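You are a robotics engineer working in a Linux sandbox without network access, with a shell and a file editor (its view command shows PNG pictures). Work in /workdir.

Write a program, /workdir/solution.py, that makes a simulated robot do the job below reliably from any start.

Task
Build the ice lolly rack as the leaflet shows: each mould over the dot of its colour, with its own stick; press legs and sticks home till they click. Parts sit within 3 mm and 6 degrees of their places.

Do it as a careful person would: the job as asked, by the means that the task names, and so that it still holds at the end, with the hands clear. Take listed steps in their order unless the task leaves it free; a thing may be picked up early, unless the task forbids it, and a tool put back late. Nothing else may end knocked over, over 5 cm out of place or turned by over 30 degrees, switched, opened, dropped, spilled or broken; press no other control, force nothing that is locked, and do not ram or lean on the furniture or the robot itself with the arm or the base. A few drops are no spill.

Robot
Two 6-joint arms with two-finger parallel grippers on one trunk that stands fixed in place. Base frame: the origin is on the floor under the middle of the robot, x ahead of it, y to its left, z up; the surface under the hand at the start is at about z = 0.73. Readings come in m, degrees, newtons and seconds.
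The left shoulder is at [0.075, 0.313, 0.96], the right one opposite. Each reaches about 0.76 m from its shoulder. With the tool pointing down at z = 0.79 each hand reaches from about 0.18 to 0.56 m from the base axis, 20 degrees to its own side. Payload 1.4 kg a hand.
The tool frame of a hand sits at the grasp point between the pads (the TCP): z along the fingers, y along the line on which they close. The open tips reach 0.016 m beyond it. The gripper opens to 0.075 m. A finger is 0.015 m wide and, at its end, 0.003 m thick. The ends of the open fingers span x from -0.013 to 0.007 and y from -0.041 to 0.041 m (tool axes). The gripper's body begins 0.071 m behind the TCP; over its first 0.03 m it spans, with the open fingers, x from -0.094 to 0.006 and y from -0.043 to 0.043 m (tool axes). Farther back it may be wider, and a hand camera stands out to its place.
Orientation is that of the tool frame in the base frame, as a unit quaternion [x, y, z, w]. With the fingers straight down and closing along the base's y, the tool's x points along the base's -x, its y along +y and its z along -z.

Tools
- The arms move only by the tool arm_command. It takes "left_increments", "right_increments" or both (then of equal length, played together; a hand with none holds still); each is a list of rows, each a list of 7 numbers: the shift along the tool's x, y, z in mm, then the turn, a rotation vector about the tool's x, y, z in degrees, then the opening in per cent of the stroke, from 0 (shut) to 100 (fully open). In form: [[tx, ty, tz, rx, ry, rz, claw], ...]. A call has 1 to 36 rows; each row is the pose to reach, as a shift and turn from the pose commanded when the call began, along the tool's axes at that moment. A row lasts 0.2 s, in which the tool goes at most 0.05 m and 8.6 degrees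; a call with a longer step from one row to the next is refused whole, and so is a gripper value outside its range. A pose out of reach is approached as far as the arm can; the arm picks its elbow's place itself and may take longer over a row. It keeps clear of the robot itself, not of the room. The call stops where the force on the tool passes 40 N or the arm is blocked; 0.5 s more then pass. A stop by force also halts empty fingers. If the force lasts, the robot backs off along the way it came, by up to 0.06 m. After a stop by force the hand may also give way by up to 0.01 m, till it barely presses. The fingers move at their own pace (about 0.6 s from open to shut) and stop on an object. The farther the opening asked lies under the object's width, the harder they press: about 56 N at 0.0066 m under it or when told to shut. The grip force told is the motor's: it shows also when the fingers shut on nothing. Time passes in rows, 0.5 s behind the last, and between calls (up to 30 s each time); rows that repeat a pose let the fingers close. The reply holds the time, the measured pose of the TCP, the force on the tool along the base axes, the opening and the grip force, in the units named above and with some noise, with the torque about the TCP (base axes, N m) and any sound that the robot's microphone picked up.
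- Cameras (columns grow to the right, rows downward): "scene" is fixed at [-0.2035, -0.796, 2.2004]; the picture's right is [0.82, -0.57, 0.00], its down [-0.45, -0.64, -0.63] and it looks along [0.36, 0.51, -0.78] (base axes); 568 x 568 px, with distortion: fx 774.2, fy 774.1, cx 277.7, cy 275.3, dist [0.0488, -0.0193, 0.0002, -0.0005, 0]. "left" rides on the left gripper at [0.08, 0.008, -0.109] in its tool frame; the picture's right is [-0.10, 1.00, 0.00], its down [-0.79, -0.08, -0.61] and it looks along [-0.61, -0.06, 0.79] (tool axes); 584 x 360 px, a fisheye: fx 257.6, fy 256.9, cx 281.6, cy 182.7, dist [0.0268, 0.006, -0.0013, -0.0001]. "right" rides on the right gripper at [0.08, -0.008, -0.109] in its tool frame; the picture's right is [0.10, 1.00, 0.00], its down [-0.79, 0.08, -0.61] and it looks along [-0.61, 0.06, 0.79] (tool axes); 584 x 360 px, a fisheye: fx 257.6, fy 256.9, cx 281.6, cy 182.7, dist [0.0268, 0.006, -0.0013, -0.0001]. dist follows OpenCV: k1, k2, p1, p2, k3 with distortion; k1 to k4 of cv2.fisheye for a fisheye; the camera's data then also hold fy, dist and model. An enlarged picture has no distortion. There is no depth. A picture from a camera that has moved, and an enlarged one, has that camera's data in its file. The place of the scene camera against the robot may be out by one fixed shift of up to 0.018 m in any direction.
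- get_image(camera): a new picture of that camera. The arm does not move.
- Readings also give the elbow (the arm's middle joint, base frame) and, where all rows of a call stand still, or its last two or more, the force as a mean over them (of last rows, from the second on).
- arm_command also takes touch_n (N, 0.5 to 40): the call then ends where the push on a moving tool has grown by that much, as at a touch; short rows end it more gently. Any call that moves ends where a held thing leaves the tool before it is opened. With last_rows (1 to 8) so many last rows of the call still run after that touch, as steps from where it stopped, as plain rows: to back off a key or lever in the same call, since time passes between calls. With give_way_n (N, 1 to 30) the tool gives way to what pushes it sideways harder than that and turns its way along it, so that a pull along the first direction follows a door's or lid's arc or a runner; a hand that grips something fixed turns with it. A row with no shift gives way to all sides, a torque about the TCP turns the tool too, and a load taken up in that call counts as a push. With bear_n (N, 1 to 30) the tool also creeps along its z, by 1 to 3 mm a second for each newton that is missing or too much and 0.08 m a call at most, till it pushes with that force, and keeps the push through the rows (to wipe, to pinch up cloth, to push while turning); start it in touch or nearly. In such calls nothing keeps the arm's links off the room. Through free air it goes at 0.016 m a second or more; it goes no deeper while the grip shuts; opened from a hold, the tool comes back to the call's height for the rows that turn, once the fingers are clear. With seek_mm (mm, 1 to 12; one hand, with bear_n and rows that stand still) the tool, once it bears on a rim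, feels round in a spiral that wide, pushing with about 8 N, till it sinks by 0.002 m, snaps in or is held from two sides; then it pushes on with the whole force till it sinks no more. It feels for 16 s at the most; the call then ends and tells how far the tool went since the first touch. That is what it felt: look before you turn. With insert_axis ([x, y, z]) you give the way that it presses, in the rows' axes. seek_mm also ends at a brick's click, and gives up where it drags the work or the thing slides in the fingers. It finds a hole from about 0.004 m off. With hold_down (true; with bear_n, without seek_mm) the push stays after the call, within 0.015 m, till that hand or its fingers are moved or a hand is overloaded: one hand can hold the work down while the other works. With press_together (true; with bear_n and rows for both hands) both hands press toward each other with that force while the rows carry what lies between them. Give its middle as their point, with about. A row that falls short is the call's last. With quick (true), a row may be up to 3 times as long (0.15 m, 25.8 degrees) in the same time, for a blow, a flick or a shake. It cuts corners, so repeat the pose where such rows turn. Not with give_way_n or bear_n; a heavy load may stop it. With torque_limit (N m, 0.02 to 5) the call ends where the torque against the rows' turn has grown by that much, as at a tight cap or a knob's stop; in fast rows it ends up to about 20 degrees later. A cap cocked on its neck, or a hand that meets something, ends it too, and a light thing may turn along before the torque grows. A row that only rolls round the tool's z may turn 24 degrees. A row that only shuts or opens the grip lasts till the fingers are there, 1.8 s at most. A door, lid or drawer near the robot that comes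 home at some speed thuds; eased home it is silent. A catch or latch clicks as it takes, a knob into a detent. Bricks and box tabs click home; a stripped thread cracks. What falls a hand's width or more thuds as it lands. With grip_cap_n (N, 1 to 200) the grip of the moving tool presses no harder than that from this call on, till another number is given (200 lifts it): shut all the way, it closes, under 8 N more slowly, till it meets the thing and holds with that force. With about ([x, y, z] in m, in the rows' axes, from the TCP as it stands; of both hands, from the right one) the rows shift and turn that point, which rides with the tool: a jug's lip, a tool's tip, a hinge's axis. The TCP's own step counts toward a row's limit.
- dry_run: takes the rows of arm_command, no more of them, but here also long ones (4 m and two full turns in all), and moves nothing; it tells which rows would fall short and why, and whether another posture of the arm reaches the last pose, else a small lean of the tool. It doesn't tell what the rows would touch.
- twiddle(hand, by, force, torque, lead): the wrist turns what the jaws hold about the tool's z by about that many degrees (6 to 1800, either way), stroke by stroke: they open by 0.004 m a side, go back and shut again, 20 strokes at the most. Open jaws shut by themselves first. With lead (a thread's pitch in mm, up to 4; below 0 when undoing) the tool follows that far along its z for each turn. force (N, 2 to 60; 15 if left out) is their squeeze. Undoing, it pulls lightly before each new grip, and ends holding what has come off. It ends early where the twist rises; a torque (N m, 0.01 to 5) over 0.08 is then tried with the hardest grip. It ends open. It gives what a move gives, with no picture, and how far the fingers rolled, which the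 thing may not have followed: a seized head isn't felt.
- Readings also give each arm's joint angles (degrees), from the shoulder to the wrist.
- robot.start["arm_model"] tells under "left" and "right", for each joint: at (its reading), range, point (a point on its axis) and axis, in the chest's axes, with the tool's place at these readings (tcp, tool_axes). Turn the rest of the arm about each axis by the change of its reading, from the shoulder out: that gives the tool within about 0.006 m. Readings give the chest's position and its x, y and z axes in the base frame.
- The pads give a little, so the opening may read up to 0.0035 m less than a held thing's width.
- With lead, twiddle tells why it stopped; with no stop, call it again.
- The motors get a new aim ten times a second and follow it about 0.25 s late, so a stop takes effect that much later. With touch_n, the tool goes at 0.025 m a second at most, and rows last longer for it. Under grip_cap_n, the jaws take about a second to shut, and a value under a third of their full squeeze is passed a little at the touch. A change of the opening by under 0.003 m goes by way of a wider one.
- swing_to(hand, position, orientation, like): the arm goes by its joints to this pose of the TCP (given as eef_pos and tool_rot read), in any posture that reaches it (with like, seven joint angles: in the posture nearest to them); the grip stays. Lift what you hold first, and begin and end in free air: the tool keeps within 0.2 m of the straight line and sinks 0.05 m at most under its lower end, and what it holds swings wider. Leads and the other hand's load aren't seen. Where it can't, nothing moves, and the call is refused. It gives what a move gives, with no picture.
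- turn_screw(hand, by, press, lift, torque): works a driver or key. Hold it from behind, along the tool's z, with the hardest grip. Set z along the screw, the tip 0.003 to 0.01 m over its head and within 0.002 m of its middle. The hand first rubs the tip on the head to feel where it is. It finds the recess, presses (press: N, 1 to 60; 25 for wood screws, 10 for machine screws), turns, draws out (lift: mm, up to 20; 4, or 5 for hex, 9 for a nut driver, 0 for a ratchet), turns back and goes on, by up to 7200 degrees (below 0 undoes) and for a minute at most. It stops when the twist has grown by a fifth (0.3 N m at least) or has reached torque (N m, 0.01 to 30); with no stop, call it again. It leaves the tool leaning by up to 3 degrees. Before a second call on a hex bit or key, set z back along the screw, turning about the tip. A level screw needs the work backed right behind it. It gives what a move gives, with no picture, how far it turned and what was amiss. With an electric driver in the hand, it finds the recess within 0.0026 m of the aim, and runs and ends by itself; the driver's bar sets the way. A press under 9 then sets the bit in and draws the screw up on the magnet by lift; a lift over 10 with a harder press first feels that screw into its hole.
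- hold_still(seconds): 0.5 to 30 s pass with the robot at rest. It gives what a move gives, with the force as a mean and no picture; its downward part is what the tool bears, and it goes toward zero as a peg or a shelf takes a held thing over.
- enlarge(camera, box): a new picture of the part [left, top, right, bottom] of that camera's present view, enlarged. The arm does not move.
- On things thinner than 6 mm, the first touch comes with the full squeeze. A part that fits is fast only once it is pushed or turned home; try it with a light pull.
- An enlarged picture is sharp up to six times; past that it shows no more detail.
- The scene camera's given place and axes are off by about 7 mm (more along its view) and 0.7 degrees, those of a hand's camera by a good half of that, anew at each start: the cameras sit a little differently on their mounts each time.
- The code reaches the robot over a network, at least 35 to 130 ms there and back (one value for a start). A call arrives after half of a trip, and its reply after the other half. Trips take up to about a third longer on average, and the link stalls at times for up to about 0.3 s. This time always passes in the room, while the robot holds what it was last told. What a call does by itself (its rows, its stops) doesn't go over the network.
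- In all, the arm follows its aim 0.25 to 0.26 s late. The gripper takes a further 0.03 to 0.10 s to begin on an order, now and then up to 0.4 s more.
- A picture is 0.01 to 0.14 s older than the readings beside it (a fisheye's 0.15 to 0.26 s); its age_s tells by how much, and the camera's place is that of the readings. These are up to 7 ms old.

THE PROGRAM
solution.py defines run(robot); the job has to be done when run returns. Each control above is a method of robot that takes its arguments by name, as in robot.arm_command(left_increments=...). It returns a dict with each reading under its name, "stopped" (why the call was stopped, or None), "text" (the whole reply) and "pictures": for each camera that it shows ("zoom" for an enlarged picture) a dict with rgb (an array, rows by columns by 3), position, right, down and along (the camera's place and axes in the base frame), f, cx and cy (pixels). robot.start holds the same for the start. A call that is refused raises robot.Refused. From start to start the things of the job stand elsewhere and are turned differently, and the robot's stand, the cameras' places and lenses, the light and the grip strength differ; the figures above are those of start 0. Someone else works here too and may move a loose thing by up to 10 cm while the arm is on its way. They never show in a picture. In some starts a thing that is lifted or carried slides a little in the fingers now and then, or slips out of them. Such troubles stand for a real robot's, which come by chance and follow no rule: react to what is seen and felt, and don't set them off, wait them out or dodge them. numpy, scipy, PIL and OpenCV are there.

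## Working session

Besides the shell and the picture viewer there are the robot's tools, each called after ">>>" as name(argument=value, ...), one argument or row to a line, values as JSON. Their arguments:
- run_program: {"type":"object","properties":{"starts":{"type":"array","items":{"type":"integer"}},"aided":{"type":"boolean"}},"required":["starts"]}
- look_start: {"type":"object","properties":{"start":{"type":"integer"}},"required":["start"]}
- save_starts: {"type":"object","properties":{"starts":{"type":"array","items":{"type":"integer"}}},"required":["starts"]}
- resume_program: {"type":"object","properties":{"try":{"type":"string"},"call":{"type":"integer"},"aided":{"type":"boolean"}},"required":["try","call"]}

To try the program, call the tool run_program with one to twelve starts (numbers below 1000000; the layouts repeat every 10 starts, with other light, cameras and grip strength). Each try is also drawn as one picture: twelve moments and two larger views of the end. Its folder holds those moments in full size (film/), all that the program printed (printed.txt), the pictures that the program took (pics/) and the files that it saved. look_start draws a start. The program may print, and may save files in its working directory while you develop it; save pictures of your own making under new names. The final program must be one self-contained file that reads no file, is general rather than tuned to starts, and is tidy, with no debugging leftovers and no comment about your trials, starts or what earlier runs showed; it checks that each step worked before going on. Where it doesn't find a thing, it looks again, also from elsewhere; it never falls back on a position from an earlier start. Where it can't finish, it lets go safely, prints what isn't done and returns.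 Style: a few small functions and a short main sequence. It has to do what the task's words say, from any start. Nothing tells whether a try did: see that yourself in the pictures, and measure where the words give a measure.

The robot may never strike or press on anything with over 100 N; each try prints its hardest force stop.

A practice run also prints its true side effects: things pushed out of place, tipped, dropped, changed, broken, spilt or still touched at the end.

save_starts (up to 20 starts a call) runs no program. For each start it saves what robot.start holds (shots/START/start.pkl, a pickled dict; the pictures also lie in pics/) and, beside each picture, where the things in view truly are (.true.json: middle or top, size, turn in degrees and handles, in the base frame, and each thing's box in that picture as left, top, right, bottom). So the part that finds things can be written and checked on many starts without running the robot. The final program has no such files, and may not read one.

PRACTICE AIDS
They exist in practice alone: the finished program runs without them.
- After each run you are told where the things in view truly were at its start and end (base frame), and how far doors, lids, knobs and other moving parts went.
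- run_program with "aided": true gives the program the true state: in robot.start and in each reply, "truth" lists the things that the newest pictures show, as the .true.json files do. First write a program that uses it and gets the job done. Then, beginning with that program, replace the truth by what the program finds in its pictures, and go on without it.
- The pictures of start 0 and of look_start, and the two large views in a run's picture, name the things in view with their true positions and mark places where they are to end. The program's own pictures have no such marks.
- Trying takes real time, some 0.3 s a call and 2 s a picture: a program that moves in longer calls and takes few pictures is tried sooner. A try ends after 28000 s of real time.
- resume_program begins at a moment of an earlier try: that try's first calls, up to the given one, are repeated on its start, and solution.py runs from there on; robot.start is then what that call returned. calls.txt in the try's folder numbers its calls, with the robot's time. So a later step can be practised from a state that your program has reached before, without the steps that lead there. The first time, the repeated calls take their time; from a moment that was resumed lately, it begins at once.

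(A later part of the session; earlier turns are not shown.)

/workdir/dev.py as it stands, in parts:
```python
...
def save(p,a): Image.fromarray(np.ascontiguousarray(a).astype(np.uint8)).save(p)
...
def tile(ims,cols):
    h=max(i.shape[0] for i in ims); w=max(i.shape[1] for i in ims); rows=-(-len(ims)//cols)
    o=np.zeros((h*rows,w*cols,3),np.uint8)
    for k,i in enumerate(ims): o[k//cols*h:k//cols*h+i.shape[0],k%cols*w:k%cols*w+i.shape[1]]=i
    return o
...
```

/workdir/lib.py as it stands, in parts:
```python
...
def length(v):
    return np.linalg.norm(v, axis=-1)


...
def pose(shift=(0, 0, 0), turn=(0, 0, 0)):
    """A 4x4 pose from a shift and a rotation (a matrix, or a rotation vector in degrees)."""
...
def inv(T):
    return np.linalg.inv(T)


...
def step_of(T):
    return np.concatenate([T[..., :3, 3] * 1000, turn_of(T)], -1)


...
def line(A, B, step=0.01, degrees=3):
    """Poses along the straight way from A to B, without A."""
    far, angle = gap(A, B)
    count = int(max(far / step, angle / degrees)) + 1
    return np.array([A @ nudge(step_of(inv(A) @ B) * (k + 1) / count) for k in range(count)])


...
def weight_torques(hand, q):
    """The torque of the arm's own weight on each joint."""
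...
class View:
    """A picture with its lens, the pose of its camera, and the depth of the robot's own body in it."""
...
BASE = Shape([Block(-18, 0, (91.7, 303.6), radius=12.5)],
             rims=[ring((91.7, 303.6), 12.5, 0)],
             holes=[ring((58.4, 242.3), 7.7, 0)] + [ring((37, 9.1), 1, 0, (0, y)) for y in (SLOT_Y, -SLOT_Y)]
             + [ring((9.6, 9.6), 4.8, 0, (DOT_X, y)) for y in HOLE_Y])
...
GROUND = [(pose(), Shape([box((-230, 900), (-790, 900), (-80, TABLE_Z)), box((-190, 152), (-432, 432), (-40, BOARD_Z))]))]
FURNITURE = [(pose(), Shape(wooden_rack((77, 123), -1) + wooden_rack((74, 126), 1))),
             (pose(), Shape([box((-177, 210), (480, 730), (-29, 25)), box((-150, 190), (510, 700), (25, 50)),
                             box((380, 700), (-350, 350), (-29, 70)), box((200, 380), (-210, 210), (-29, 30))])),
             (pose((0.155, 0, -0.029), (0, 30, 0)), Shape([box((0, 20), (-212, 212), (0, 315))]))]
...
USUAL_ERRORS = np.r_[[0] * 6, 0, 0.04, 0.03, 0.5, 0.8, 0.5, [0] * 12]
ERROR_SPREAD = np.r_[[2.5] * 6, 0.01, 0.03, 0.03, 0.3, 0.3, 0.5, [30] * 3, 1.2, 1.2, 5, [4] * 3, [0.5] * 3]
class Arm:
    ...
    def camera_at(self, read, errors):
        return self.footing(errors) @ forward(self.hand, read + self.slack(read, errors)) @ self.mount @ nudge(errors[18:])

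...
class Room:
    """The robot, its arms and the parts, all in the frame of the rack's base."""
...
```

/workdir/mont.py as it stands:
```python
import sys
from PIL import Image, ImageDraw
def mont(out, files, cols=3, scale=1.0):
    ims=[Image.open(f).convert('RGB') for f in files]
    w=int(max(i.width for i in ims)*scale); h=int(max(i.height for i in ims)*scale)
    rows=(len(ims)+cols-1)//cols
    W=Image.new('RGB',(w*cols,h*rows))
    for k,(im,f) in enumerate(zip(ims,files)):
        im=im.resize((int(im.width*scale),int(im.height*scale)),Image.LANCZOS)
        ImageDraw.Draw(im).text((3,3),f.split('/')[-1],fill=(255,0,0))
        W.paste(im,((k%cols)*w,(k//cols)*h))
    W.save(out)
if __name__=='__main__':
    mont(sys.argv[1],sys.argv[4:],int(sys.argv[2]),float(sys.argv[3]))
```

>>> run_program(
  starts=[10,11,12,13,14,15,16,17,18,19],
  aided=true,
)

```text
start 10: the program ran to its end; ended at 139 s after 80 calls; force stops 0; side effects: none; picture: runs/010_start10/film.png
truly, at the start (base frame, m): drip pan middle [0.37, -0.21, 0.752], turned -90.0 degrees; rack plate middle [0.33, 0.09, 0.756], turned -90.0 degrees; lolly mould middle [0.63, 0.425, 0.77], turned 12.0 degrees; lolly mould middle [0.45, 0.513, 0.781], turned 88.0 degrees; lolly mould middle [0.443, 0.341, 0.781], turned -97.0 degrees; lolly mould middle [0.49, 0.411, 0.781], turned -44.0 degrees; lolly mould middle [0.563, 0.191, 0.781], turned 98.0 degrees; lolly mould middle [0.502, 0.282, 0.781], turned 176.0 degrees; rack leg middle [0.375, 0.425, 0.791], turned -90.0 degrees; rack leg middle [0.375, 0.345, 0.791], turned -90.0 degrees; lolly stick middle [0.471, -0.215, 0.758], turned 30.0 degrees; lolly stick middle [0.652, -0.138, 0.745], turned 97.0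 degrees; lolly stick middle [0.458, -0.323, 0.753], turned 142.0 degrees; lolly stick middle [0.441, -0.285, 0.754], turned 48.0 degrees; lolly stick middle [0.577, -0.026, 0.758], turned -159.0 degrees; lolly stick middle [0.284, -0.15, 0.76], turned 26.0 degrees
truly, at the end (base frame, m): drip pan middle [0.37, -0.21, 0.752], turned -90.0 degrees; rack plate middle [0.33, 0.09, 0.756], turned -90.0 degrees; lolly mould middle [0.63, 0.425, 0.77], turned 12.0 degrees; lolly mould middle [0.45, 0.513, 0.781], turned 88.0 degrees; lolly mould middle [0.443, 0.341, 0.781], turned -97.0 degrees; lolly mould middle [0.49, 0.411, 0.781], turned -44.0 degrees; lolly mould middle [0.563, 0.191, 0.781], turned 98.0 degrees; lolly mould middle [0.502, 0.282, 0.781], turned 176.0 degrees; rack leg middle [0.375, 0.425, 0.791], turned -90.0 degrees; rack leg middle [0.375, 0.345, 0.791], turned -90.0 degrees; lolly stick middle [0.471, -0.215, 0.758], turned 30.0 degrees; lolly stick middle [0.652, -0.138, 0.745], turned 97.0 degrees; lolly stick middle [0.458, -0.323, 0.753], turned 142.0 degrees; lolly stick middle [0.441, -0.285, 0.754], turned 48.0 degrees; lolly stick middle [0.577, -0.026, 0.758], turned -159.0 degrees; lolly stick middle [0.284, -0.15, 0.76], turned 26.0 degrees
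left [-0.36 -0.47  0.49 -0.42  2.92 -2.03 -0.    0.06  0.01  0.38  0.65  0.76 25.56 28.26 -0.96  0.28 -0.94 -1.43 -2.17  0.27 -6.81  0.28  0.03  0.01] rms [0.25 0.46 0.31 0.12 0.17 0.11] white [249.66 237.42 229.42]
right [-0.56  0.13  0.27  2.64 -0.15 -1.34 -0.    0.02  0.01  0.32  0.76  0.7   7.21 23.84 -1.22 -0.07 -0.8  -2.26 -3.53 -4.57  7.4   0.48  0.25  0.27] rms [0.73 0.89 0.46 0.1  0.14 0.15] white [213.7  205.16 197.38]
{'arm_command': [43, 59.199999999999996], 'get_image': [13, 22.2], 'enlarge': [24, 37.099999999999994]} 123.3101794719696 139.3

start 11: the program ran to its end; ended at 141 s after 83 calls; force stops 0; side effects: none; picture: runs/010_start11/film.png
truly, at the start (base frame, m): drip pan middle [0.404, -0.433, 0.752], turned -110.0 degrees; rack plate middle [0.38, -0.06, 0.756], turned -90.0 degrees; lolly mould middle [0.337, 0.254, 0.781], turned -26.0 degrees; lolly mould middle [0.521, 0.132, 0.781], turned -67.0 degrees; lolly mould middle [0.701, 0.274, 0.77], turned -3.0 degrees; lolly mould middle [0.392, 0.361, 0.781], turned -41.0 degrees; lolly mould middle [0.714, 0.323, 0.743], turned -33.0 degrees; lolly mould middle [0.537, 0.35, 0.781], turned 156.0 degrees; rack leg middle [0.425, 0.275, 0.791], turned -90.0 degrees; rack leg middle [0.425, 0.195, 0.791], turned -90.0 degrees; lolly stick middle [0.615, -0.033, 0.758], turned 176.0 degrees; lolly stick middle [0.683, -0.466, 0.742], turned -172.0 degrees; lolly stick middle [0.603, -0.118, 0.758], turned -98.0 degrees; lolly stick middle [0.473, -0.253, 0.758], turned -164.0 degrees; lolly stick middle [0.678, -0.656, 0.747], turned 146.0 degrees; lolly stick middle [0.568, -0.255, 0.758], turned 158.0 degrees
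truly, at the end (base frame, m): drip pan middle [0.404, -0.433, 0.752], turned -110.0 degrees; rack plate middle [0.38, -0.06, 0.756], turned -90.0 degrees; lolly mould middle [0.337, 0.254, 0.781], turned -26.0 degrees; lolly mould middle [0.521, 0.132, 0.781], turned -67.0 degrees; lolly mould middle [0.701, 0.274, 0.77], turned -3.0 degrees; lolly mould middle [0.392, 0.361, 0.781], turned -41.0 degrees; lolly mould middle [0.714, 0.323, 0.743], turned -33.0 degrees; lolly mould middle [0.537, 0.35, 0.781], turned 156.0 degrees; rack leg middle [0.425, 0.275, 0.791], turned -90.0 degrees; rack leg middle [0.425, 0.195, 0.791], turned -90.0 degrees; lolly stick middle [0.615, -0.033, 0.758], turned 176.0 degrees; lolly stick middle [0.683, -0.466, 0.742], turned -172.0 degrees; lolly stick middle [0.603, -0.118, 0.758], turned -98.0 degrees; lolly stick middle [0.473, -0.253, 0.758], turned -164.0 degrees; lolly stick middle [0.678, -0.656, 0.747], turned 146.0 degrees; lolly stick middle [0.568, -0.255, 0.758], turned 158.0 degrees
left [ -0.05  -0.51  -0.44  -2.53   0.5   -0.2    0.     0.06   0.03   0.55   0.58   0.44 -25.79  20.93  -1.11   0.34  -0.64  -0.19   3.38   0.19   7.78   0.01  -0.41  -0.47] rms [0.64 0.61 0.23 0.08 0.13 0.13] white [247.57 252.69 254.52]
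right [ -0.26   0.27   0.76  -1.88  -1.64   0.19   0.     0.03   0.02   0.16   0.76   0.91 -25.82  20.15   1.34   0.06  -1.21  -1.04  -6.8   -0.41   5.77   0.    -0.05   0.23] rms [0.4  0.75 0.33 0.08 0.16 0.12] white [227.46 225.41 227.49]
{'arm_command': [46, 62.89999999999999], 'get_image': [13, 24.400000000000002], 'enlarge': [24, 35.099999999999994]} 127.19173836708069 141.2

start 12: the program ran to its end; ended at 141 s after 82 calls; force stops 0; side effects: none; picture: runs/010_start12/film.png
truly, at the start (base frame, m): drip pan middle [0.394, -0.444, 0.752], turned 100.0 degrees; rack plate middle [0.33, -0.06, 0.756], turned -90.0 degrees; lolly mould middle [0.482, 0.267, 0.781], turned 18.0 degrees; lolly mould middle [0.299, 0.149, 0.781], turned -180.0 degrees; lolly mould middle [0.633, 0.218, 0.77], turned 75.0 degrees; lolly mould middle [0.549, 0.04, 0.781], turned -29.0 degrees; lolly mould middle [0.473, 0.336, 0.781], turned 179.0 degrees; lolly mould middle [0.366, 0.351, 0.781], turned 161.0 degrees; rack leg middle [0.375, 0.275, 0.791], turned -90.0 degrees; rack leg middle [0.375, 0.195, 0.791], turned -90.0 degrees; lolly stick middle [0.482, -0.427, 0.758], turned -54.0 degrees; lolly stick middle [0.477, -0.259, 0.758], turned 18.0 degrees; lolly stick middle [0.606, -0.489, 0.747], turned 108.0 degrees; lolly stick middle [0.647, -0.316, 0.746], turned -85.0 degrees; lolly stick middle [0.369, -0.206, 0.758], turned 139.0 degrees; lolly stick middle [0.602, -0.411, 0.76], turned -175.0 degrees
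truly, at the end (base frame, m): drip pan middle [0.394, -0.444, 0.752], turned 100.0 degrees; rack plate middle [0.33, -0.06, 0.756], turned -90.0 degrees; lolly mould middle [0.482, 0.267, 0.781], turned 18.0 degrees; lolly mould middle [0.299, 0.149, 0.781], turned -180.0 degrees; lolly mould middle [0.633, 0.218, 0.77], turned 75.0 degrees; lolly mould middle [0.549, 0.04, 0.781], turned -29.0 degrees; lolly mould middle [0.473, 0.336, 0.781], turned 179.0 degrees; lolly mould middle [0.366, 0.351, 0.781], turned 161.0 degrees; rack leg middle [0.375, 0.275, 0.791], turned -90.0 degrees; rack leg middle [0.375, 0.195, 0.791], turned -90.0 degrees; lolly stick middle [0.482, -0.427, 0.758], turned -54.0 degrees; lolly stick middle [0.477, -0.259, 0.758], turned 18.0 degrees; lolly stick middle [0.606, -0.489, 0.747], turned 108.0 degrees; lolly stick middle [0.647, -0.316, 0.746], turned -85.0 degrees; lolly stick middle [0.369, -0.206, 0.758], turned 139.0 degrees; lolly stick middle [0.602, -0.411, 0.76], turned -175.0 degrees
left [ -0.16  -0.13   0.18   2.48  -0.76  -0.55  -0.     0.03   0.02   0.43   0.65   0.73   8.41 -10.41   1.16   0.27  -0.5   -0.65  -0.51  -3.17   7.35  -0.26  -0.3   -0.24] rms [0.54 0.54 0.41 0.1  0.09 0.12] white [213.01 211.21 217.31]
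right [-0.1  -0.03  0.14  0.47  2.27  5.87  0.    0.04  0.03  0.42  0.58  0.69 -9.76 -9.57 -3.56  0.05 -1.34 -0.39  3.54  0.72 -1.01 -0.1   0.12  0.18] rms [0.37 0.7  0.52 0.12 0.09 0.1 ] white [223.33 213.46 213.45]
{'arm_command': [45, 60.5], 'get_image': [13, 20.7], 'enlarge': [24, 38.49999999999999]} 124.36573386192322 141.3

start 13: the program ran to its end; ended at 141 s after 80 calls; force stops 0; side effects: none; picture: runs/010_start13/film.png
truly, at the start (base frame, m): drip pan middle [0.305, -0.334, 0.752], turned 85.0 degrees; rack plate middle [0.33, 0.04, 0.756], turned -90.0 degrees; lolly mould middle [0.614, 0.493, 0.775], turned -7.0 degrees; lolly mould middle [0.503, 0.413, 0.754], turned -96.0 degrees; lolly mould middle [0.599, 0.299, 0.782], turned 13.0 degrees; lolly mould middle [0.393, 0.435, 0.781], turned -53.0 degrees; lolly mould middle [0.55, 0.019, 0.781], turned -70.0 degrees; lolly mould middle [0.46, 0.329, 0.781], turned 137.0 degrees; rack leg middle [0.375, 0.375, 0.791], turned -90.0 degrees; rack leg middle [0.375, 0.295, 0.791], turned -90.0 degrees; lolly stick middle [0.483, -0.285, 0.758], turned -166.0 degrees; lolly stick middle [0.398, -0.144, 0.758], turned -156.0 degrees; lolly stick middle [0.471, -0.436, 0.756], turned -172.0 degrees; lolly stick middle [0.536, -0.088, 0.758], turned 50.0 degrees; lolly stick middle [0.468, -0.169, 0.758], turned -161.0 degrees; lolly stick middle [0.477, -0.357, 0.758], turned 35.0 degrees
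truly, at the end (base frame, m): drip pan middle [0.305, -0.334, 0.752], turned 85.0 degrees; rack plate middle [0.33, 0.04, 0.756], turned -90.0 degrees; lolly mould middle [0.614, 0.493, 0.775], turned -7.0 degrees; lolly mould middle [0.503, 0.413, 0.754], turned -96.0 degrees; lolly mould middle [0.599, 0.299, 0.782], turned 13.0 degrees; lolly mould middle [0.393, 0.435, 0.781], turned -53.0 degrees; lolly mould middle [0.55, 0.019, 0.781], turned -70.0 degrees; lolly mould middle [0.46, 0.329, 0.781], turned 137.0 degrees; rack leg middle [0.375, 0.375, 0.791], turned -90.0 degrees; rack leg middle [0.375, 0.295, 0.791], turned -90.0 degrees; lolly stick middle [0.483, -0.285, 0.758], turned -166.0 degrees; lolly stick middle [0.398, -0.144, 0.758], turned -156.0 degrees; lolly stick middle [0.471, -0.436, 0.756], turned -172.0 degrees; lolly stick middle [0.536, -0.088, 0.758], turned 50.0 degrees; lolly stick middle [0.468, -0.169, 0.758], turned -161.0 degrees; lolly stick middle [0.477, -0.357, 0.758], turned 35.0 degrees
left [-0.37 -0.15  1.22 -0.69 -0.18 -1.57 -0.    0.04  0.02  0.03  0.73  0.94 -4.18  4.54  2.72  0.05 -1.14 -1.47  2.2   1.62  7.28  0.02  0.48  0.19] rms [0.19 0.58 0.29 0.14 0.15 0.1 ] white [254.67 241.91 236.69]
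right [ -0.39   0.67   0.94  -4.11  -1.19   5.86  -0.    -0.04   0.06  -0.2    0.85   0.55 -38.53  -3.23   5.58  -0.15  -1.02  -1.59   4.85  -2.91   2.71   0.05  -0.05   0.01] rms [0.93 1.49 1.45 0.3  0.18 0.14] white [216.58 213.2  214.35]
{'arm_command': [43, 58.400000000000006], 'get_image': [13, 20.6], 'enlarge': [24, 36.3]} 119.84633469581604 141.0

start 14: the program ran to its end; ended at 143 s after 84 calls; force stops 0; side effects: none; picture: runs/010_start14/film.png
truly, at the start (base frame, m): drip pan middle [0.42, -0.31, 0.752], turned -90.0 degrees; rack plate middle [0.38, -0.01, 0.756], turned -90.0 degrees; lolly mould middle [0.7, 0.415, 0.77], turned 130.0 degrees; lolly mould middle [0.5, 0.441, 0.776], turned 4.0 degrees; lolly mould middle [0.692, 0.266, 0.77], turned 143.0 degrees; lolly mould middle [0.411, 0.413, 0.781], turned 69.0 degrees; lolly mould middle [0.558, 0.4, 0.782], turned 22.0 degrees; lolly mould middle [0.597, 0.006, 0.781], turned -141.0 degrees; rack leg middle [0.425, 0.325, 0.791], turned -90.0 degrees; rack leg middle [0.425, 0.245, 0.791], turned -90.0 degrees; lolly stick middle [0.499, -0.332, 0.758], turned 146.0 degrees; lolly stick middle [0.601, -0.063, 0.758], turned -154.0 degrees; lolly stick middle [0.516, -0.233, 0.758], turned -18.0 degrees; lolly stick middle [0.684, -0.417, 0.747], turned 94.0 degrees; lolly stick middle [0.594, -0.124, 0.758], turned -151.0 degrees; lolly stick middle [0.521, -0.405, 0.758], turned -150.0 degrees
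truly, at the end (base frame, m): drip pan middle [0.42, -0.31, 0.752], turned -90.0 degrees; rack plate middle [0.38, -0.01, 0.756], turned -90.0 degrees; lolly mould middle [0.7, 0.415, 0.77], turned 130.0 degrees; lolly mould middle [0.5, 0.441, 0.776], turned 4.0 degrees; lolly mould middle [0.692, 0.266, 0.77], turned 143.0 degrees; lolly mould middle [0.411, 0.413, 0.781], turned 69.0 degrees; lolly mould middle [0.558, 0.4, 0.782], turned 22.0 degrees; lolly mould middle [0.597, 0.006, 0.781], turned -141.0 degrees; rack leg middle [0.425, 0.325, 0.791], turned -90.0 degrees; rack leg middle [0.425, 0.245, 0.791], turned -90.0 degrees; lolly stick middle [0.499, -0.332, 0.758], turned 146.0 degrees; lolly stick middle [0.601, -0.063, 0.758], turned -154.0 degrees; lolly stick middle [0.516, -0.233, 0.758], turned -18.0 degrees; lolly stick middle [0.684, -0.417, 0.747], turned 94.0 degrees; lolly stick middle [0.594, -0.124, 0.758], turned -151.0 degrees; lolly stick middle [0.521, -0.405, 0.758], turned -150.0 degrees
left [  0.06   0.19   0.56  -1.39  -0.44   0.56   0.     0.04   0.03   0.23   0.22   1.02 -16.25  -5.24   1.53   0.21  -1.09   0.24   2.12  -1.66  -1.51  -0.53   0.41   0.25] rms [0.38 0.57 0.18 0.09 0.12 0.12] white [192.63 196.37 204.13]
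right [  0.19   0.42  -0.86   6.84  -0.18   0.33  -0.     0.11  -0.18   1.16   0.58   0.94  13.81 -11.91  -9.84   0.52  -0.74   0.77   1.57  -3.98   5.84   0.03  -0.23  -0.23] rms [5.68 1.8  3.23 0.29 0.83 0.22] white [192.37 194.42 204.64]
{'arm_command': [47, 66.5], 'get_image': [13, 21.3], 'enlarge': [24, 36.1]} 128.659410238266 143.1

start 15: the program ran to its end; ended at 135 s after 80 calls; force stops 0; side effects: none; picture: runs/010_start15/film.png
truly, at the start (base frame, m): drip pan middle [0.461, -0.433, 0.752], turned -85.0 degrees; rack plate middle [0.33, -0.01, 0.756], turned -90.0 degrees; lolly mould middle [0.46, 0.188, 0.781], turned -69.0 degrees; lolly mould middle [0.358, 0.29, 0.781], turned -91.0 degrees; lolly mould middle [0.449, 0.315, 0.781], turned -54.0 degrees; lolly mould middle [0.425, 0.438, 0.777], turned -152.0 degrees; lolly mould middle [0.645, 0.298, 0.77], turned 58.0 degrees; lolly mould middle [0.495, 0.384, 0.781], turned 16.0 degrees; rack leg middle [0.375, 0.325, 0.791], turned -90.0 degrees; rack leg middle [0.375, 0.245, 0.791], turned -90.0 degrees; lolly stick middle [0.294, -0.236, 0.758], turned -90.0 degrees; lolly stick middle [0.401, -0.188, 0.758], turned -78.0 degrees; lolly stick middle [0.634, -0.294, 0.742], turned -178.0 degrees; lolly stick middle [0.594, -0.36, 0.758], turned 5.0 degrees; lolly stick middle [0.379, -0.254, 0.758], turned 158.0 degrees; lolly stick middle [0.542, -0.013, 0.753], turned 180.0 degrees
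truly, at the end (base frame, m): drip pan middle [0.461, -0.433, 0.752], turned -85.0 degrees; rack plate middle [0.33, -0.01, 0.756], turned -90.0 degrees; lolly mould middle [0.46, 0.188, 0.781], turned -69.0 degrees; lolly mould middle [0.358, 0.29, 0.781], turned -91.0 degrees; lolly mould middle [0.449, 0.315, 0.781], turned -54.0 degrees; lolly mould middle [0.425, 0.438, 0.777], turned -152.0 degrees; lolly mould middle [0.645, 0.298, 0.77], turned 58.0 degrees; lolly mould middle [0.495, 0.384, 0.781], turned 16.0 degrees; rack leg middle [0.375, 0.325, 0.791], turned -90.0 degrees; rack leg middle [0.375, 0.245, 0.791], turned -90.0 degrees; lolly stick middle [0.294, -0.236, 0.758], turned -90.0 degrees; lolly stick middle [0.401, -0.188, 0.758], turned -78.0 degrees; lolly stick middle [0.634, -0.294, 0.742], turned -178.0 degrees; lolly stick middle [0.594, -0.36, 0.758], turned 5.0 degrees; lolly stick middle [0.379, -0.254, 0.758], turned 158.0 degrees; lolly stick middle [0.542, -0.013, 0.753], turned 180.0 degrees
left [-0.04  0.04  0.44  1.49  1.57 -0.55 -0.    0.05  0.02  0.35  0.69  0.53 14.    6.92  0.07  0.29 -0.99 -0.17 -6.26 -4.04 11.31  0.25 -0.47 -0.14] rms [0.42 0.56 0.24 0.1  0.16 0.13] white [200.48 176.07 160.23]
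right [-0.23 -0.12 -0.32 -1.09 -0.98 -7.72 -0.    0.04  0.04  0.41  0.7   0.94 -7.7   8.12  3.04 -0.2  -0.4  -0.92 -6.25  0.04  0.58 -0.05  0.11  0.05] rms [0.51 0.57 0.36 0.11 0.15 0.08] white [208.29 196.74 185.31]
{'arm_command': [43, 61.4], 'get_image': [13, 21.999999999999996], 'enlarge': [24, 35.699999999999996]} 123.17587542533875 134.9

start 16: the program ran to its end; ended at 136 s after 80 calls; force stops 0; side effects: none; picture: runs/010_start16/film.png
truly, at the start (base frame, m): drip pan middle [0.32, -0.31, 0.752], turned -90.0 degrees; rack plate middle [0.28, -0.01, 0.756], turned -90.0 degrees; lolly mould middle [0.475, 0.437, 0.77], turned -88.0 degrees; lolly mould middle [0.285, 0.406, 0.781], turned 61.0 degrees; lolly mould middle [0.41, 0.242, 0.781], turned -37.0 degrees; lolly mould middle [0.589, 0.425, 0.77], turned 67.0 degrees; lolly mould middle [0.609, 0.239, 0.743], turned 174.0 degrees; lolly mould middle [0.513, -0.031, 0.781], turned -105.0 degrees; rack leg middle [0.325, 0.325, 0.791], turned -90.0 degrees; rack leg middle [0.325, 0.245, 0.791], turned -90.0 degrees; lolly stick middle [0.481, -0.507, 0.747], turned -124.0 degrees; lolly stick middle [0.441, -0.287, 0.758], turned 99.0 degrees; lolly stick middle [0.252, -0.359, 0.758], turned 96.0 degrees; lolly stick middle [0.545, -0.374, 0.758], turned -28.0 degrees; lolly stick middle [0.417, -0.206, 0.757], turned -129.0 degrees; lolly stick middle [0.433, -0.368, 0.758], turned 29.0 degrees
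truly, at the end (base frame, m): drip pan middle [0.32, -0.31, 0.752], turned -90.0 degrees; rack plate middle [0.28, -0.01, 0.756], turned -90.0 degrees; lolly mould middle [0.475, 0.437, 0.77], turned -88.0 degrees; lolly mould middle [0.41, 0.242, 0.781], turned -37.0 degrees; lolly mould middle [0.589, 0.425, 0.77], turned 67.0 degrees; lolly mould middle [0.609, 0.239, 0.743], turned 174.0 degrees; lolly mould middle [0.513, -0.031, 0.781], turned -105.0 degrees; rack leg middle [0.325, 0.325, 0.791], turned -90.0 degrees; rack leg middle [0.325, 0.245, 0.791], turned -90.0 degrees; lolly stick middle [0.481, -0.507, 0.747], turned -124.0 degrees; lolly stick middle [0.441, -0.287, 0.758], turned 99.0 degrees; lolly stick middle [0.252, -0.359, 0.758], turned 96.0 degrees; lolly stick middle [0.545, -0.374, 0.758], turned -28.0 degrees; lolly stick middle [0.417, -0.206, 0.757], turned -129.0 degrees; lolly stick middle [0.433, -0.368, 0.758], turned 29.0 degrees; lolly rack leaflet middle [0.665, -0.01, 0.863], turned -90.0 degrees
left [  0.26  -0.16   0.13  -1.74  -2.4    1.35   0.     0.04   0.03   0.34   0.64   0.81 -28.47  -9.02   2.07  -0.16  -0.62   1.03  -6.71   0.9   -1.01   0.13  -0.22   0.15] rms [0.26 0.45 0.23 0.09 0.15 0.1 ] white [209.61 201.47 194.35]
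right [ 0.45 -0.36  0.78 -0.41  2.18 -2.53 -0.    0.05  0.03  0.35  0.78  0.71 -1.7   0.44 -0.74  0.2  -1.03  1.8  -0.75  4.68 -1.05 -0.27 -0.44 -0.44] rms [0.37 0.48 0.18 0.1  0.16 0.1 ] white [247.37 241.89 228.19]
{'arm_command': [43, 57.50000000000002], 'get_image': [13, 20.400000000000006], 'enlarge': [24, 38.3]} 121.49043536186218 135.7

start 17: the program ran to its end; ended at 142 s after 84 calls; force stops 0; side effects: none; picture: runs/010_start17/film.png
truly, at the start (base frame, m): drip pan middle [0.376, -0.415, 0.752], turned 85.0 degrees; rack plate middle [0.28, -0.01, 0.756], turned -90.0 degrees; lolly mould middle [0.299, 0.206, 0.781], turned 94.0 degrees; lolly mould middle [0.584, 0.318, 0.77], turned 89.0 degrees; lolly mould middle [0.525, -0.129, 0.781], turned 139.0 degrees; lolly mould middle [0.25, 0.317, 0.781], turned 132.0 degrees; lolly mould middle [0.392, 0.39, 0.781], turned 38.0 degrees; lolly mould middle [0.511, 0.014, 0.781], turned 26.0 degrees; rack leg middle [0.325, 0.325, 0.791], turned -90.0 degrees; rack leg middle [0.325, 0.245, 0.791], turned -90.0 degrees; lolly stick middle [0.556, -0.507, 0.747], turned 50.0 degrees; lolly stick middle [0.297, -0.284, 0.758], turned 174.0 degrees; lolly stick middle [0.25, -0.364, 0.758], turned 92.0 degrees; lolly stick middle [0.399, -0.247, 0.758], turned -141.0 degrees; lolly stick middle [0.459, -0.265, 0.758], turned 59.0 degrees; lolly stick middle [0.569, -0.394, 0.752], turned 179.0 degrees
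truly, at the end (base frame, m): drip pan middle [0.376, -0.415, 0.752], turned 85.0 degrees; rack plate middle [0.28, -0.01, 0.756], turned -90.0 degrees; lolly mould middle [0.299, 0.206, 0.781], turned 94.0 degrees; lolly mould middle [0.584, 0.318, 0.77], turned 89.0 degrees; lolly mould middle [0.525, -0.129, 0.781], turned 139.0 degrees; lolly mould middle [0.25, 0.317, 0.781], turned 132.0 degrees; lolly mould middle [0.392, 0.39, 0.781], turned 38.0 degrees; lolly mould middle [0.511, 0.014, 0.781], turned 26.0 degrees; rack leg middle [0.325, 0.325, 0.791], turned -90.0 degrees; rack leg middle [0.325, 0.245, 0.791], turned -90.0 degrees; lolly stick middle [0.556, -0.507, 0.747], turned 50.0 degrees; lolly stick middle [0.297, -0.284, 0.758], turned 174.0 degrees; lolly stick middle [0.25, -0.364, 0.758], turned 92.0 degrees; lolly stick middle [0.399, -0.247, 0.758], turned -141.0 degrees; lolly stick middle [0.459, -0.265, 0.758], turned 59.0 degrees; lolly stick middle [0.569, -0.394, 0.752], turned 179.0 degrees
left [  0.03   0.1    0.46   2.59  -1.83   0.51   0.     0.05   0.02   0.37   0.75   0.36   2.93 -32.78  -2.47   0.05  -1.3    0.14   0.56  -3.7    2.97  -0.19   0.4    0.31] rms [0.53 0.62 0.32 0.11 0.14 0.12] white [175.97 176.04 178.16]
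right [  0.22  -0.73   0.34  -0.61   1.9   -1.14   0.     0.05   0.03   0.33   0.66   0.47  -4.51 -27.81   0.93  -0.17  -0.49   0.86  -1.02  -1.37   2.8   -0.18   0.02   0.  ] rms [0.28 0.44 0.47 0.09 0.17 0.09] white [254.67 254.69 254.62]
{'arm_command': [47, 60.500000000000014], 'get_image': [13, 20.1], 'enlarge': [24, 37.60000000000001]} 122.66348838806152 142.2

start 18: the program ran to its end; ended at 135 s after 82 calls; force stops 0; side effects: none; picture: runs/010_start18/film.png
truly, at the start (base frame, m): drip pan middle [0.423, -0.466, 0.752], turned -70.0 degrees; rack plate middle [0.38, -0.06, 0.756], turned -90.0 degrees; lolly mould middle [0.68, 0.236, 0.77], turned -38.0 degrees; lolly mould middle [0.74, 0.398, 0.743], turned 14.0 degrees; lolly mould middle [0.38, 0.139, 0.781], turned -120.0 degrees; lolly mould middle [0.466, 0.336, 0.781], turned -112.0 degrees; lolly mould middle [0.532, 0.256, 0.781], turned 1.0 degrees; lolly mould middle [0.605, 0.326, 0.784], turned -146.0 degrees; rack leg middle [0.425, 0.275, 0.791], turned -90.0 degrees; rack leg middle [0.425, 0.195, 0.791], turned -90.0 degrees; lolly stick middle [0.591, -0.016, 0.758], turned 45.0 degrees; lolly stick middle [0.546, -0.539, 0.747], turned -66.0 degrees; lolly stick middle [0.348, -0.221, 0.759], turned 28.0 degrees; lolly stick middle [0.535, -0.389, 0.758], turned 168.0 degrees; lolly stick middle [0.624, -0.059, 0.758], turned -85.0 degrees; lolly stick middle [0.548, -0.473, 0.75], turned 90.0 degrees
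truly, at the end (base frame, m): drip pan middle [0.423, -0.466, 0.752], turned -70.0 degrees; rack plate middle [0.38, -0.06, 0.756], turned -90.0 degrees; lolly mould middle [0.68, 0.236, 0.77], turned -38.0 degrees; lolly mould middle [0.74, 0.398, 0.743], turned 14.0 degrees; lolly mould middle [0.38, 0.139, 0.781], turned -120.0 degrees; lolly mould middle [0.466, 0.336, 0.781], turned -112.0 degrees; lolly mould middle [0.532, 0.256, 0.781], turned 1.0 degrees; lolly mould middle [0.605, 0.326, 0.784], turned -146.0 degrees; rack leg middle [0.425, 0.275, 0.791], turned -90.0 degrees; rack leg middle [0.425, 0.195, 0.791], turned -90.0 degrees; lolly stick middle [0.591, -0.016, 0.758], turned 45.0 degrees; lolly stick middle [0.546, -0.539, 0.747], turned -66.0 degrees; lolly stick middle [0.348, -0.221, 0.759], turned 28.0 degrees; lolly stick middle [0.535, -0.389, 0.758], turned 168.0 degrees; lolly stick middle [0.624, -0.059, 0.758], turned -85.0 degrees; lolly stick middle [0.548, -0.473, 0.75], turned 90.0 degrees
left [-0.29 -0.66  0.48 -2.02  0.38 -1.28 -0.    0.03  0.02  0.17  0.3   0.83 -3.53 16.9   2.04  0.3  -0.14 -1.15  1.75 -0.23 -3.65 -0.05  0.32  0.1 ] rms [0.33 0.44 0.28 0.1  0.13 0.1 ] white [213.33 209.71 207.07]
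right [ -0.34   0.94  -0.11   0.41   1.44   0.46   0.     0.01   0.04   0.23   0.78   0.37 -15.36  19.07  -0.93   0.13  -1.4   -1.35  -0.86   0.6    9.27  -0.31   0.24   0.24] rms [0.49 0.86 0.28 0.09 0.15 0.13] white [192.5  190.53 189.79]
{'arm_command': [45, 58.70000000000001], 'get_image': [13, 20.8], 'enlarge': [24, 37.4]} 121.67879819869995 135.1

start 19: the program ran to its end; ended at 145 s after 82 calls; force stops 0; side effects: none; picture: runs/010_start19/film.png
truly, at the start (base frame, m): drip pan middle [0.237, -0.392, 0.752], turned -90.0 degrees; rack plate middle [0.23, -0.06, 0.756], turned -90.0 degrees; lolly mould middle [0.401, 0.353, 0.781], turned 35.0 degrees; lolly mould middle [0.389, 0.191, 0.781], turned 46.0 degrees; lolly mould middle [0.502, 0.365, 0.782], turned 48.0 degrees; lolly mould middle [0.311, 0.131, 0.781], turned 169.0 degrees; lolly mould middle [0.526, 0.199, 0.77], turned -159.0 degrees; lolly mould middle [0.326, 0.354, 0.781], turned 147.0 degrees; rack leg middle [0.275, 0.275, 0.791], turned -90.0 degrees; rack leg middle [0.275, 0.195, 0.791], turned -90.0 degrees; lolly stick middle [0.445, 0.0, 0.758], turned 49.0 degrees; lolly stick middle [0.54, -0.41, 0.743], turned 150.0 degrees; lolly stick middle [0.451, -0.175, 0.758], turned 147.0 degrees; lolly stick middle [0.446, -0.383, 0.758], turned -9.0 degrees; lolly stick middle [0.302, -0.276, 0.758], turned -63.0 degrees; lolly stick middle [0.363, -0.449, 0.758], turned -33.0 degrees
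truly, at the end (base frame, m): drip pan middle [0.237, -0.392, 0.752], turned -90.0 degrees; rack plate middle [0.23, -0.06, 0.756], turned -90.0 degrees; lolly mould middle [0.401, 0.353, 0.781], turned 35.0 degrees; lolly mould middle [0.389, 0.191, 0.781], turned 46.0 degrees; lolly mould middle [0.502, 0.365, 0.782], turned 48.0 degrees; lolly mould middle [0.311, 0.131, 0.781], turned 169.0 degrees; lolly mould middle [0.526, 0.199, 0.77], turned -159.0 degrees; lolly mould middle [0.326, 0.354, 0.781], turned 147.0 degrees; rack leg middle [0.275, 0.275, 0.791], turned -90.0 degrees; rack leg middle [0.275, 0.195, 0.791], turned -90.0 degrees; lolly stick middle [0.445, 0.0, 0.758], turned 49.0 degrees; lolly stick middle [0.54, -0.41, 0.743], turned 150.0 degrees; lolly stick middle [0.451, -0.175, 0.758], turned 147.0 degrees; lolly stick middle [0.446, -0.383, 0.758], turned -9.0 degrees; lolly stick middle [0.302, -0.276, 0.758], turned -63.0 degrees; lolly stick middle [0.363, -0.449, 0.758], turned -33.0 degrees
left [-0.1  -0.05  0.49  2.1   2.18 -0.67 -0.    0.05  0.03  0.31  0.67  0.63 27.6   5.14 -0.75  0.16 -1.29 -0.41 -0.91  0.98  0.29  0.56 -0.16 -0.12] rms [0.53 0.59 0.34 0.1  0.2  0.11] white [203.86 207.51 204.87]
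right [-0.34 -0.26  0.84  1.87 -1.02 -4.31  0.    0.07  0.02  0.57  0.57  0.67 15.5   5.63 -2.3   0.12 -1.3  -1.36  1.47  1.3   3.39  0.24  0.18 -0.12] rms [0.6  0.56 0.36 0.09 0.23 0.09] white [239.48 227.62 209.16]
{'arm_command': [44, 63.90000000000001], 'get_image': [13, 20.1], 'enlarge': [25, 38.5]} 128.3622817993164 144.7
```

```bash
cd /workdir; cat >> dev.py <<'E'
class FakeRobot:
    Refused=RuntimeError
    def __init__(self,start): self.start=start
def mkview(d):
    v=View.__new__(View); v.__dict__.update(d); v.maps={}; return v
def load(i,run='010'):
    d=pickle.load(open(f'/workdir/runs/{run}_start{10+i}/data.pkl','rb')); room=Room(FakeRobot(d['start'])); room.robot_pose=d['robot_pose']
    for a,s in zip(room.arms,d['arms']): a.__dict__.update(s)
    room.fixed=GROUND+FURNITURE+[(pose(),BASE)]
    room.views=[mkview(v) for h,v in d['views']]; room.fingers=[(h,mkview(v),T,w) for h,v,T,w in d['fingers']]
    tr={}
    for f in glob.glob(f'/workdir/shots/{i}/pics/*.true.json'):
        for t in json.load(open(f))['things']: tr[(t['name'],tuple(t['centre']))]=t
    c=[t for t in tr.values() if t['name']=='rack plate'][0]['centre']; room.origin=np.array([c[0]+.125,c[1],.759])
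    room.truth=[dict(t,at=np.array(t['centre'])-room.origin) for t in tr.values()]
    return room
E
python3 - <<'E'
from dev import *
for i in (3,4):
    room=load(i); arm=room.arms[1]
    read,seen,weight=(np.array(c) for c in zip(*arm.sightings)); off=step_of(arm.camera_at(read,arm.errors)@inv(seen))
    for r,o,w,s in zip(read,off,weight,seen): print(r.round(0),o,np.sqrt(np.diag(inv(w.T@w))),'%.1f'%length(w@o),s[:3,3].round(2))
    print()
E
python3 mont.py v/a.png 6 0.33 $(ls runs/010_start14/pics/*zoom.png | tail -12)
```

```text
[ 26.  22.  87.  52. -16.  69.] [-0.01  0.55 -0.57 -0.12 -0.04 -0.04] [0.34 0.33 0.48 0.19 0.3  0.1 ] 2.3 [-0.13 -0.07  0.32]
[ 27.  33.  66.  71. -13. 112.] [ 0.04  1.38  0.07  0.04 -0.15  0.15] [0.31 0.33 0.4  0.22 0.55 0.08] 4.8 [-0.03 -0.01  0.35]
[ 18.  17. 101.  43. -26. 101.] [ 0.13 -0.84 -0.72 -0.19 -0.1  -0.18] [0.31 0.32 0.4  0.15 0.33 0.08] 4.8 [-0.07 -0.1   0.34]
[  54.   46.   60.   70.   13. -108.] [ 0.04  0.18  0.43  0.07 -0.    0.04] [0.31 0.34 0.34 0.16 0.48 0.07] 1.7 [-0.01 -0.02  0.27]
[ 44.   3. 124.  16.   2. -41.] [-0.31 -1.1   0.8  -0.13  0.09 -0.24] [0.36 0.38 0.39 0.09 0.13 0.08] 3.7 [-0.16 -0.22  0.2 ]
[57. 56. 34. 83. 24. -2.] [-2.55 -4.51 -4.41 -0.96  0.46  0.07] [0.33 0.31 0.36 0.11 0.16 0.09] 25.3 [-0.18 -0.04  0.26]
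[ 24.  42.  58.  73. -26. -54.] [ 0.34  0.75  1.3   0.01  0.25 -0.01] [0.31 0.35 0.37 0.09 0.19 0.07] 5.2 [-0.03 -0.24  0.24]
[ 55.   4. 124.  20.  24.  99.] [-0.19  0.12  0.08  0.08 -0.15  0.1 ] [0.34 0.31 0.33 0.09 0.13 0.1 ] 1.9 [-0.26  0.02  0.23]
[ 63.  15. 113.  30.  28. -99.] [-1.22  0.04 -0.49 -0.01  0.04  0.12] [0.32 0.31 0.38 0.14 0.24 0.09] 4.5 [-0.12 -0.1   0.3 ]
[ 61.  26.  90.  45.  28. -15.] [ 1.01 -0.64  0.52  0.01 -0.13 -0.25] [0.37 0.32 0.38 0.1  0.13 0.1 ] 5.3 [-0.22 -0.1   0.23]
[63. 37. 67. 69. 35. 81.] [ 0.75  0.38  0.5   0.22 -0.05  0.09] [0.38 0.31 0.35 0.11 0.15 0.12] 4.0 [-0.26  0.09  0.22]

[ 22.  30.  76.  56. -12.  57.] [-1.47  0.91 -2.98 -0.14  0.36  0.09] [0.33 0.33 0.43 0.17 0.28 0.1 ] 10.4 [-0.13 -0.05  0.29]
[  9.  26.  89.  46. -30.  92.] [-0.72 -0.5  -3.46 -0.23  0.64 -0.  ] [0.31 0.32 0.4  0.15 0.35 0.07] 11.5 [-0.05 -0.09  0.32]
[  5.  52.  49.  77. -37.  83.] [13.82  0.33  3.93 -0.09 -1.66  0.25] [0.31 0.32 0.45 0.17 0.4  0.08] 46.6 [ 0.02 -0.12  0.31]
[ 44.  -6. 147.  -8.   9. -92.] [ 0.84  0.79  0.84 -0.34  0.35 -0.33] [0.33 0.33 0.38 0.1  0.16 0.08] 7.0 [-0.13 -0.2   0.22]
[ 23.  50.  47.  71. -24. -97.] [13.79  5.75  8.75  0.74 -1.76  0.04] [0.32 0.32 0.46 0.13 0.31 0.08] 54.6 [ 0.08 -0.18  0.2 ]
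[ 60.  31.  82.  47.  33. -61.] [-3.72 -0.2  -1.4  -0.26 -0.17  0.07] [0.31 0.32 0.34 0.13 0.21 0.08] 13.4 [-0.13 -0.04  0.3 ]
[ 39. -11. 145.  -2.  11. 106.] [ 1.49 -1.41  0.74 -0.01  0.27 -0.42] [0.37 0.31 0.36 0.11 0.13 0.12] 8.6 [-0.25 -0.01  0.23]
[54. 48. 46. 71. 28.  8.] [-0.36 -0.19  0.07  0.13 -0.48  0.05] [0.32 0.31 0.33 0.1  0.15 0.09] 3.7 [-0.2  -0.01  0.26]
[ 35.   9. 112.  18.  -1.  -6.] [-0.34 -0.44  0.6  -0.16  0.42 -0.29] [0.35 0.31 0.35 0.1  0.14 0.1 ] 4.4 [-0.19 -0.15  0.2 ]
[55. 46. 45. 77. 31. 85.] [-0.55  0.08  0.33  0.27 -0.51  0.32] [0.37 0.31 0.37 0.11 0.16 0.11] 4.8 [-0.22  0.12  0.24]
[  25.   18.   98.   39.  -20. -108.] [-0.08 -0.67 -1.28 -0.2   0.8  -0.1 ] [0.31 0.32 0.43 0.12 0.37 0.07] 5.6 [ 0.02 -0.19  0.24]
```

View /workdir/v/a.png

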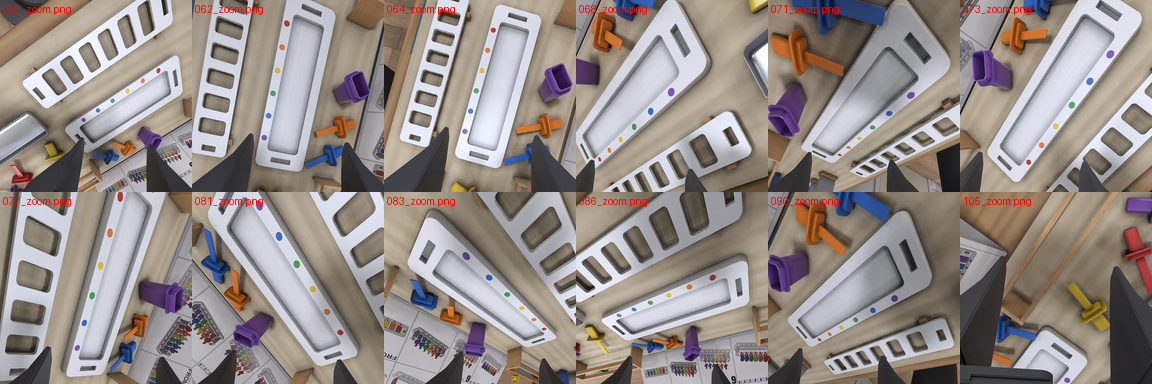

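```bash
cd /workdir; cat > t2.py <<'E'
from dev import *
import lib
import matplotlib; matplotlib.use('Agg'); import matplotlib.pyplot as plt
A=[]
for i in range(10):
    room=load(i)
    for arm in room.arms: A.append(arm)
fig,ax=plt.subplots(2,3,figsize=(15,8))
for k,arm in enumerate(A):
    read,seen,weight=(np.array(c) for c in zip(*arm.sightings)); tau=weight_torques(arm.hand,read)
    # per-view joint deviation on top of a robust fit with fixed compliance
    e0=USUAL_ERRORS.copy(); e0[6:12]=[0,.045,.025,.35,.7,.7]; S=ERROR_SPREAD.copy(); S[6:12]=1e-4
    f=lambda x:np.r_[(weight@step_of(arm.camera_at(read,e0+x*S)@inv(seen))[...,None]).ravel(),x]
    x=least_squares(f,(arm.errors-e0)/ERROR_SPREAD,loss='cauchy',f_scale=2).x; e=e0+x*S
    dev=[]
    for r,s,w in zip(read,seen,weight):
        g=lambda d:np.r_[w@step_of(arm.camera_at(r+d,e)@inv(s)),d/np.array([.2,.2,.2,1,1,1])]
        dev.append(least_squares(g,np.zeros(6)).x)
    dev=np.array(dev)
    for j in range(6):
        o=np.argsort(tau[:,j] if j else read[:,0]); ax.flat[j].plot((tau[:,j] if j else read[:,0])[o],(dev[:,j]+e0[6+j]*tau[:,j])[o],'.-',lw=.4); ax.flat[j].set_title(f'J{j+1}')
plt.tight_layout(); plt.savefig('v/a.png',dpi=75)
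E
python3 t2.py
```

```text
Traceback (most recent call last):
  File "/workdir/t2.py", line 3, in <module>
    import matplotlib; matplotlib.use('Agg'); import matplotlib.pyplot as plt
    ^^^^^^^^^^^^^^^^^
ModuleNotFoundError: No module named 'matplotlib'
```

View /workdir/v/a.png

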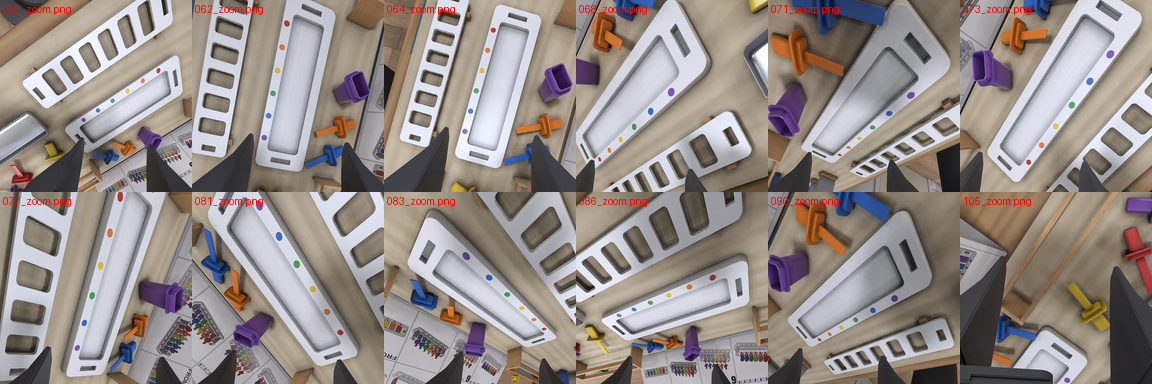

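```bash
cd /workdir; cat >> dev.py <<'E'
def plot(series,title='',size=(400,300)):
    im=np.full((size[1],size[0],3),255,np.uint8); P=np.vstack([np.c_[x,y] for x,y in series]); lo,hi=P.min(0),P.max(0); rng=np.random.default_rng(0)
    f=lambda p:np.rint([20,size[1]-20]+(p-lo)/(hi-lo+1e-9)*[size[0]-40,40-size[1]]).astype(int)
    z=f(np.zeros(2)); cv2.line(im,(int(z[0]),0),(int(z[0]),999),(200,200,200)); cv2.line(im,(0,int(z[1])),(999,int(z[1])),(200,200,200))
    for x,y in series:
        c=tuple(int(a) for a in rng.integers(0,220,3)); p=f(np.c_[x,y]); cv2.polylines(im,[p],False,c,1,cv2.LINE_AA)
        for q in p: cv2.circle(im,tuple(map(int,q)),2,c,-1)
    cv2.putText(im,f'{title} x {lo[0]:.2f}..{hi[0]:.2f} y {lo[1]:.2f}..{hi[1]:.2f}',(5,12),0,.42,(0,0,0)); return im
E
python3 - <<'E'
s=open('t2.py').read()
s=s.replace("import matplotlib; matplotlib.use('Agg'); import matplotlib.pyplot as plt\n","").replace("fig,ax=plt.subplots(2,3,figsize=(15,8))","SS=[[] for _ in range(6)]")
s=s.replace("ax.flat[j].plot((tau","SS[j].append(((tau").replace(",'.-',lw=.4); ax.flat[j].set_title(f'J{j+1}')","))").replace("plt.tight_layout(); plt.savefig('v/a.png',dpi=75)","save('v/a.png',tile([plot(s,f'J{j+1}') for j,s in enumerate(SS)],3))")
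open('t2.py','w').write(s)
E
python3 t2.py
```

```text
(no output)
```

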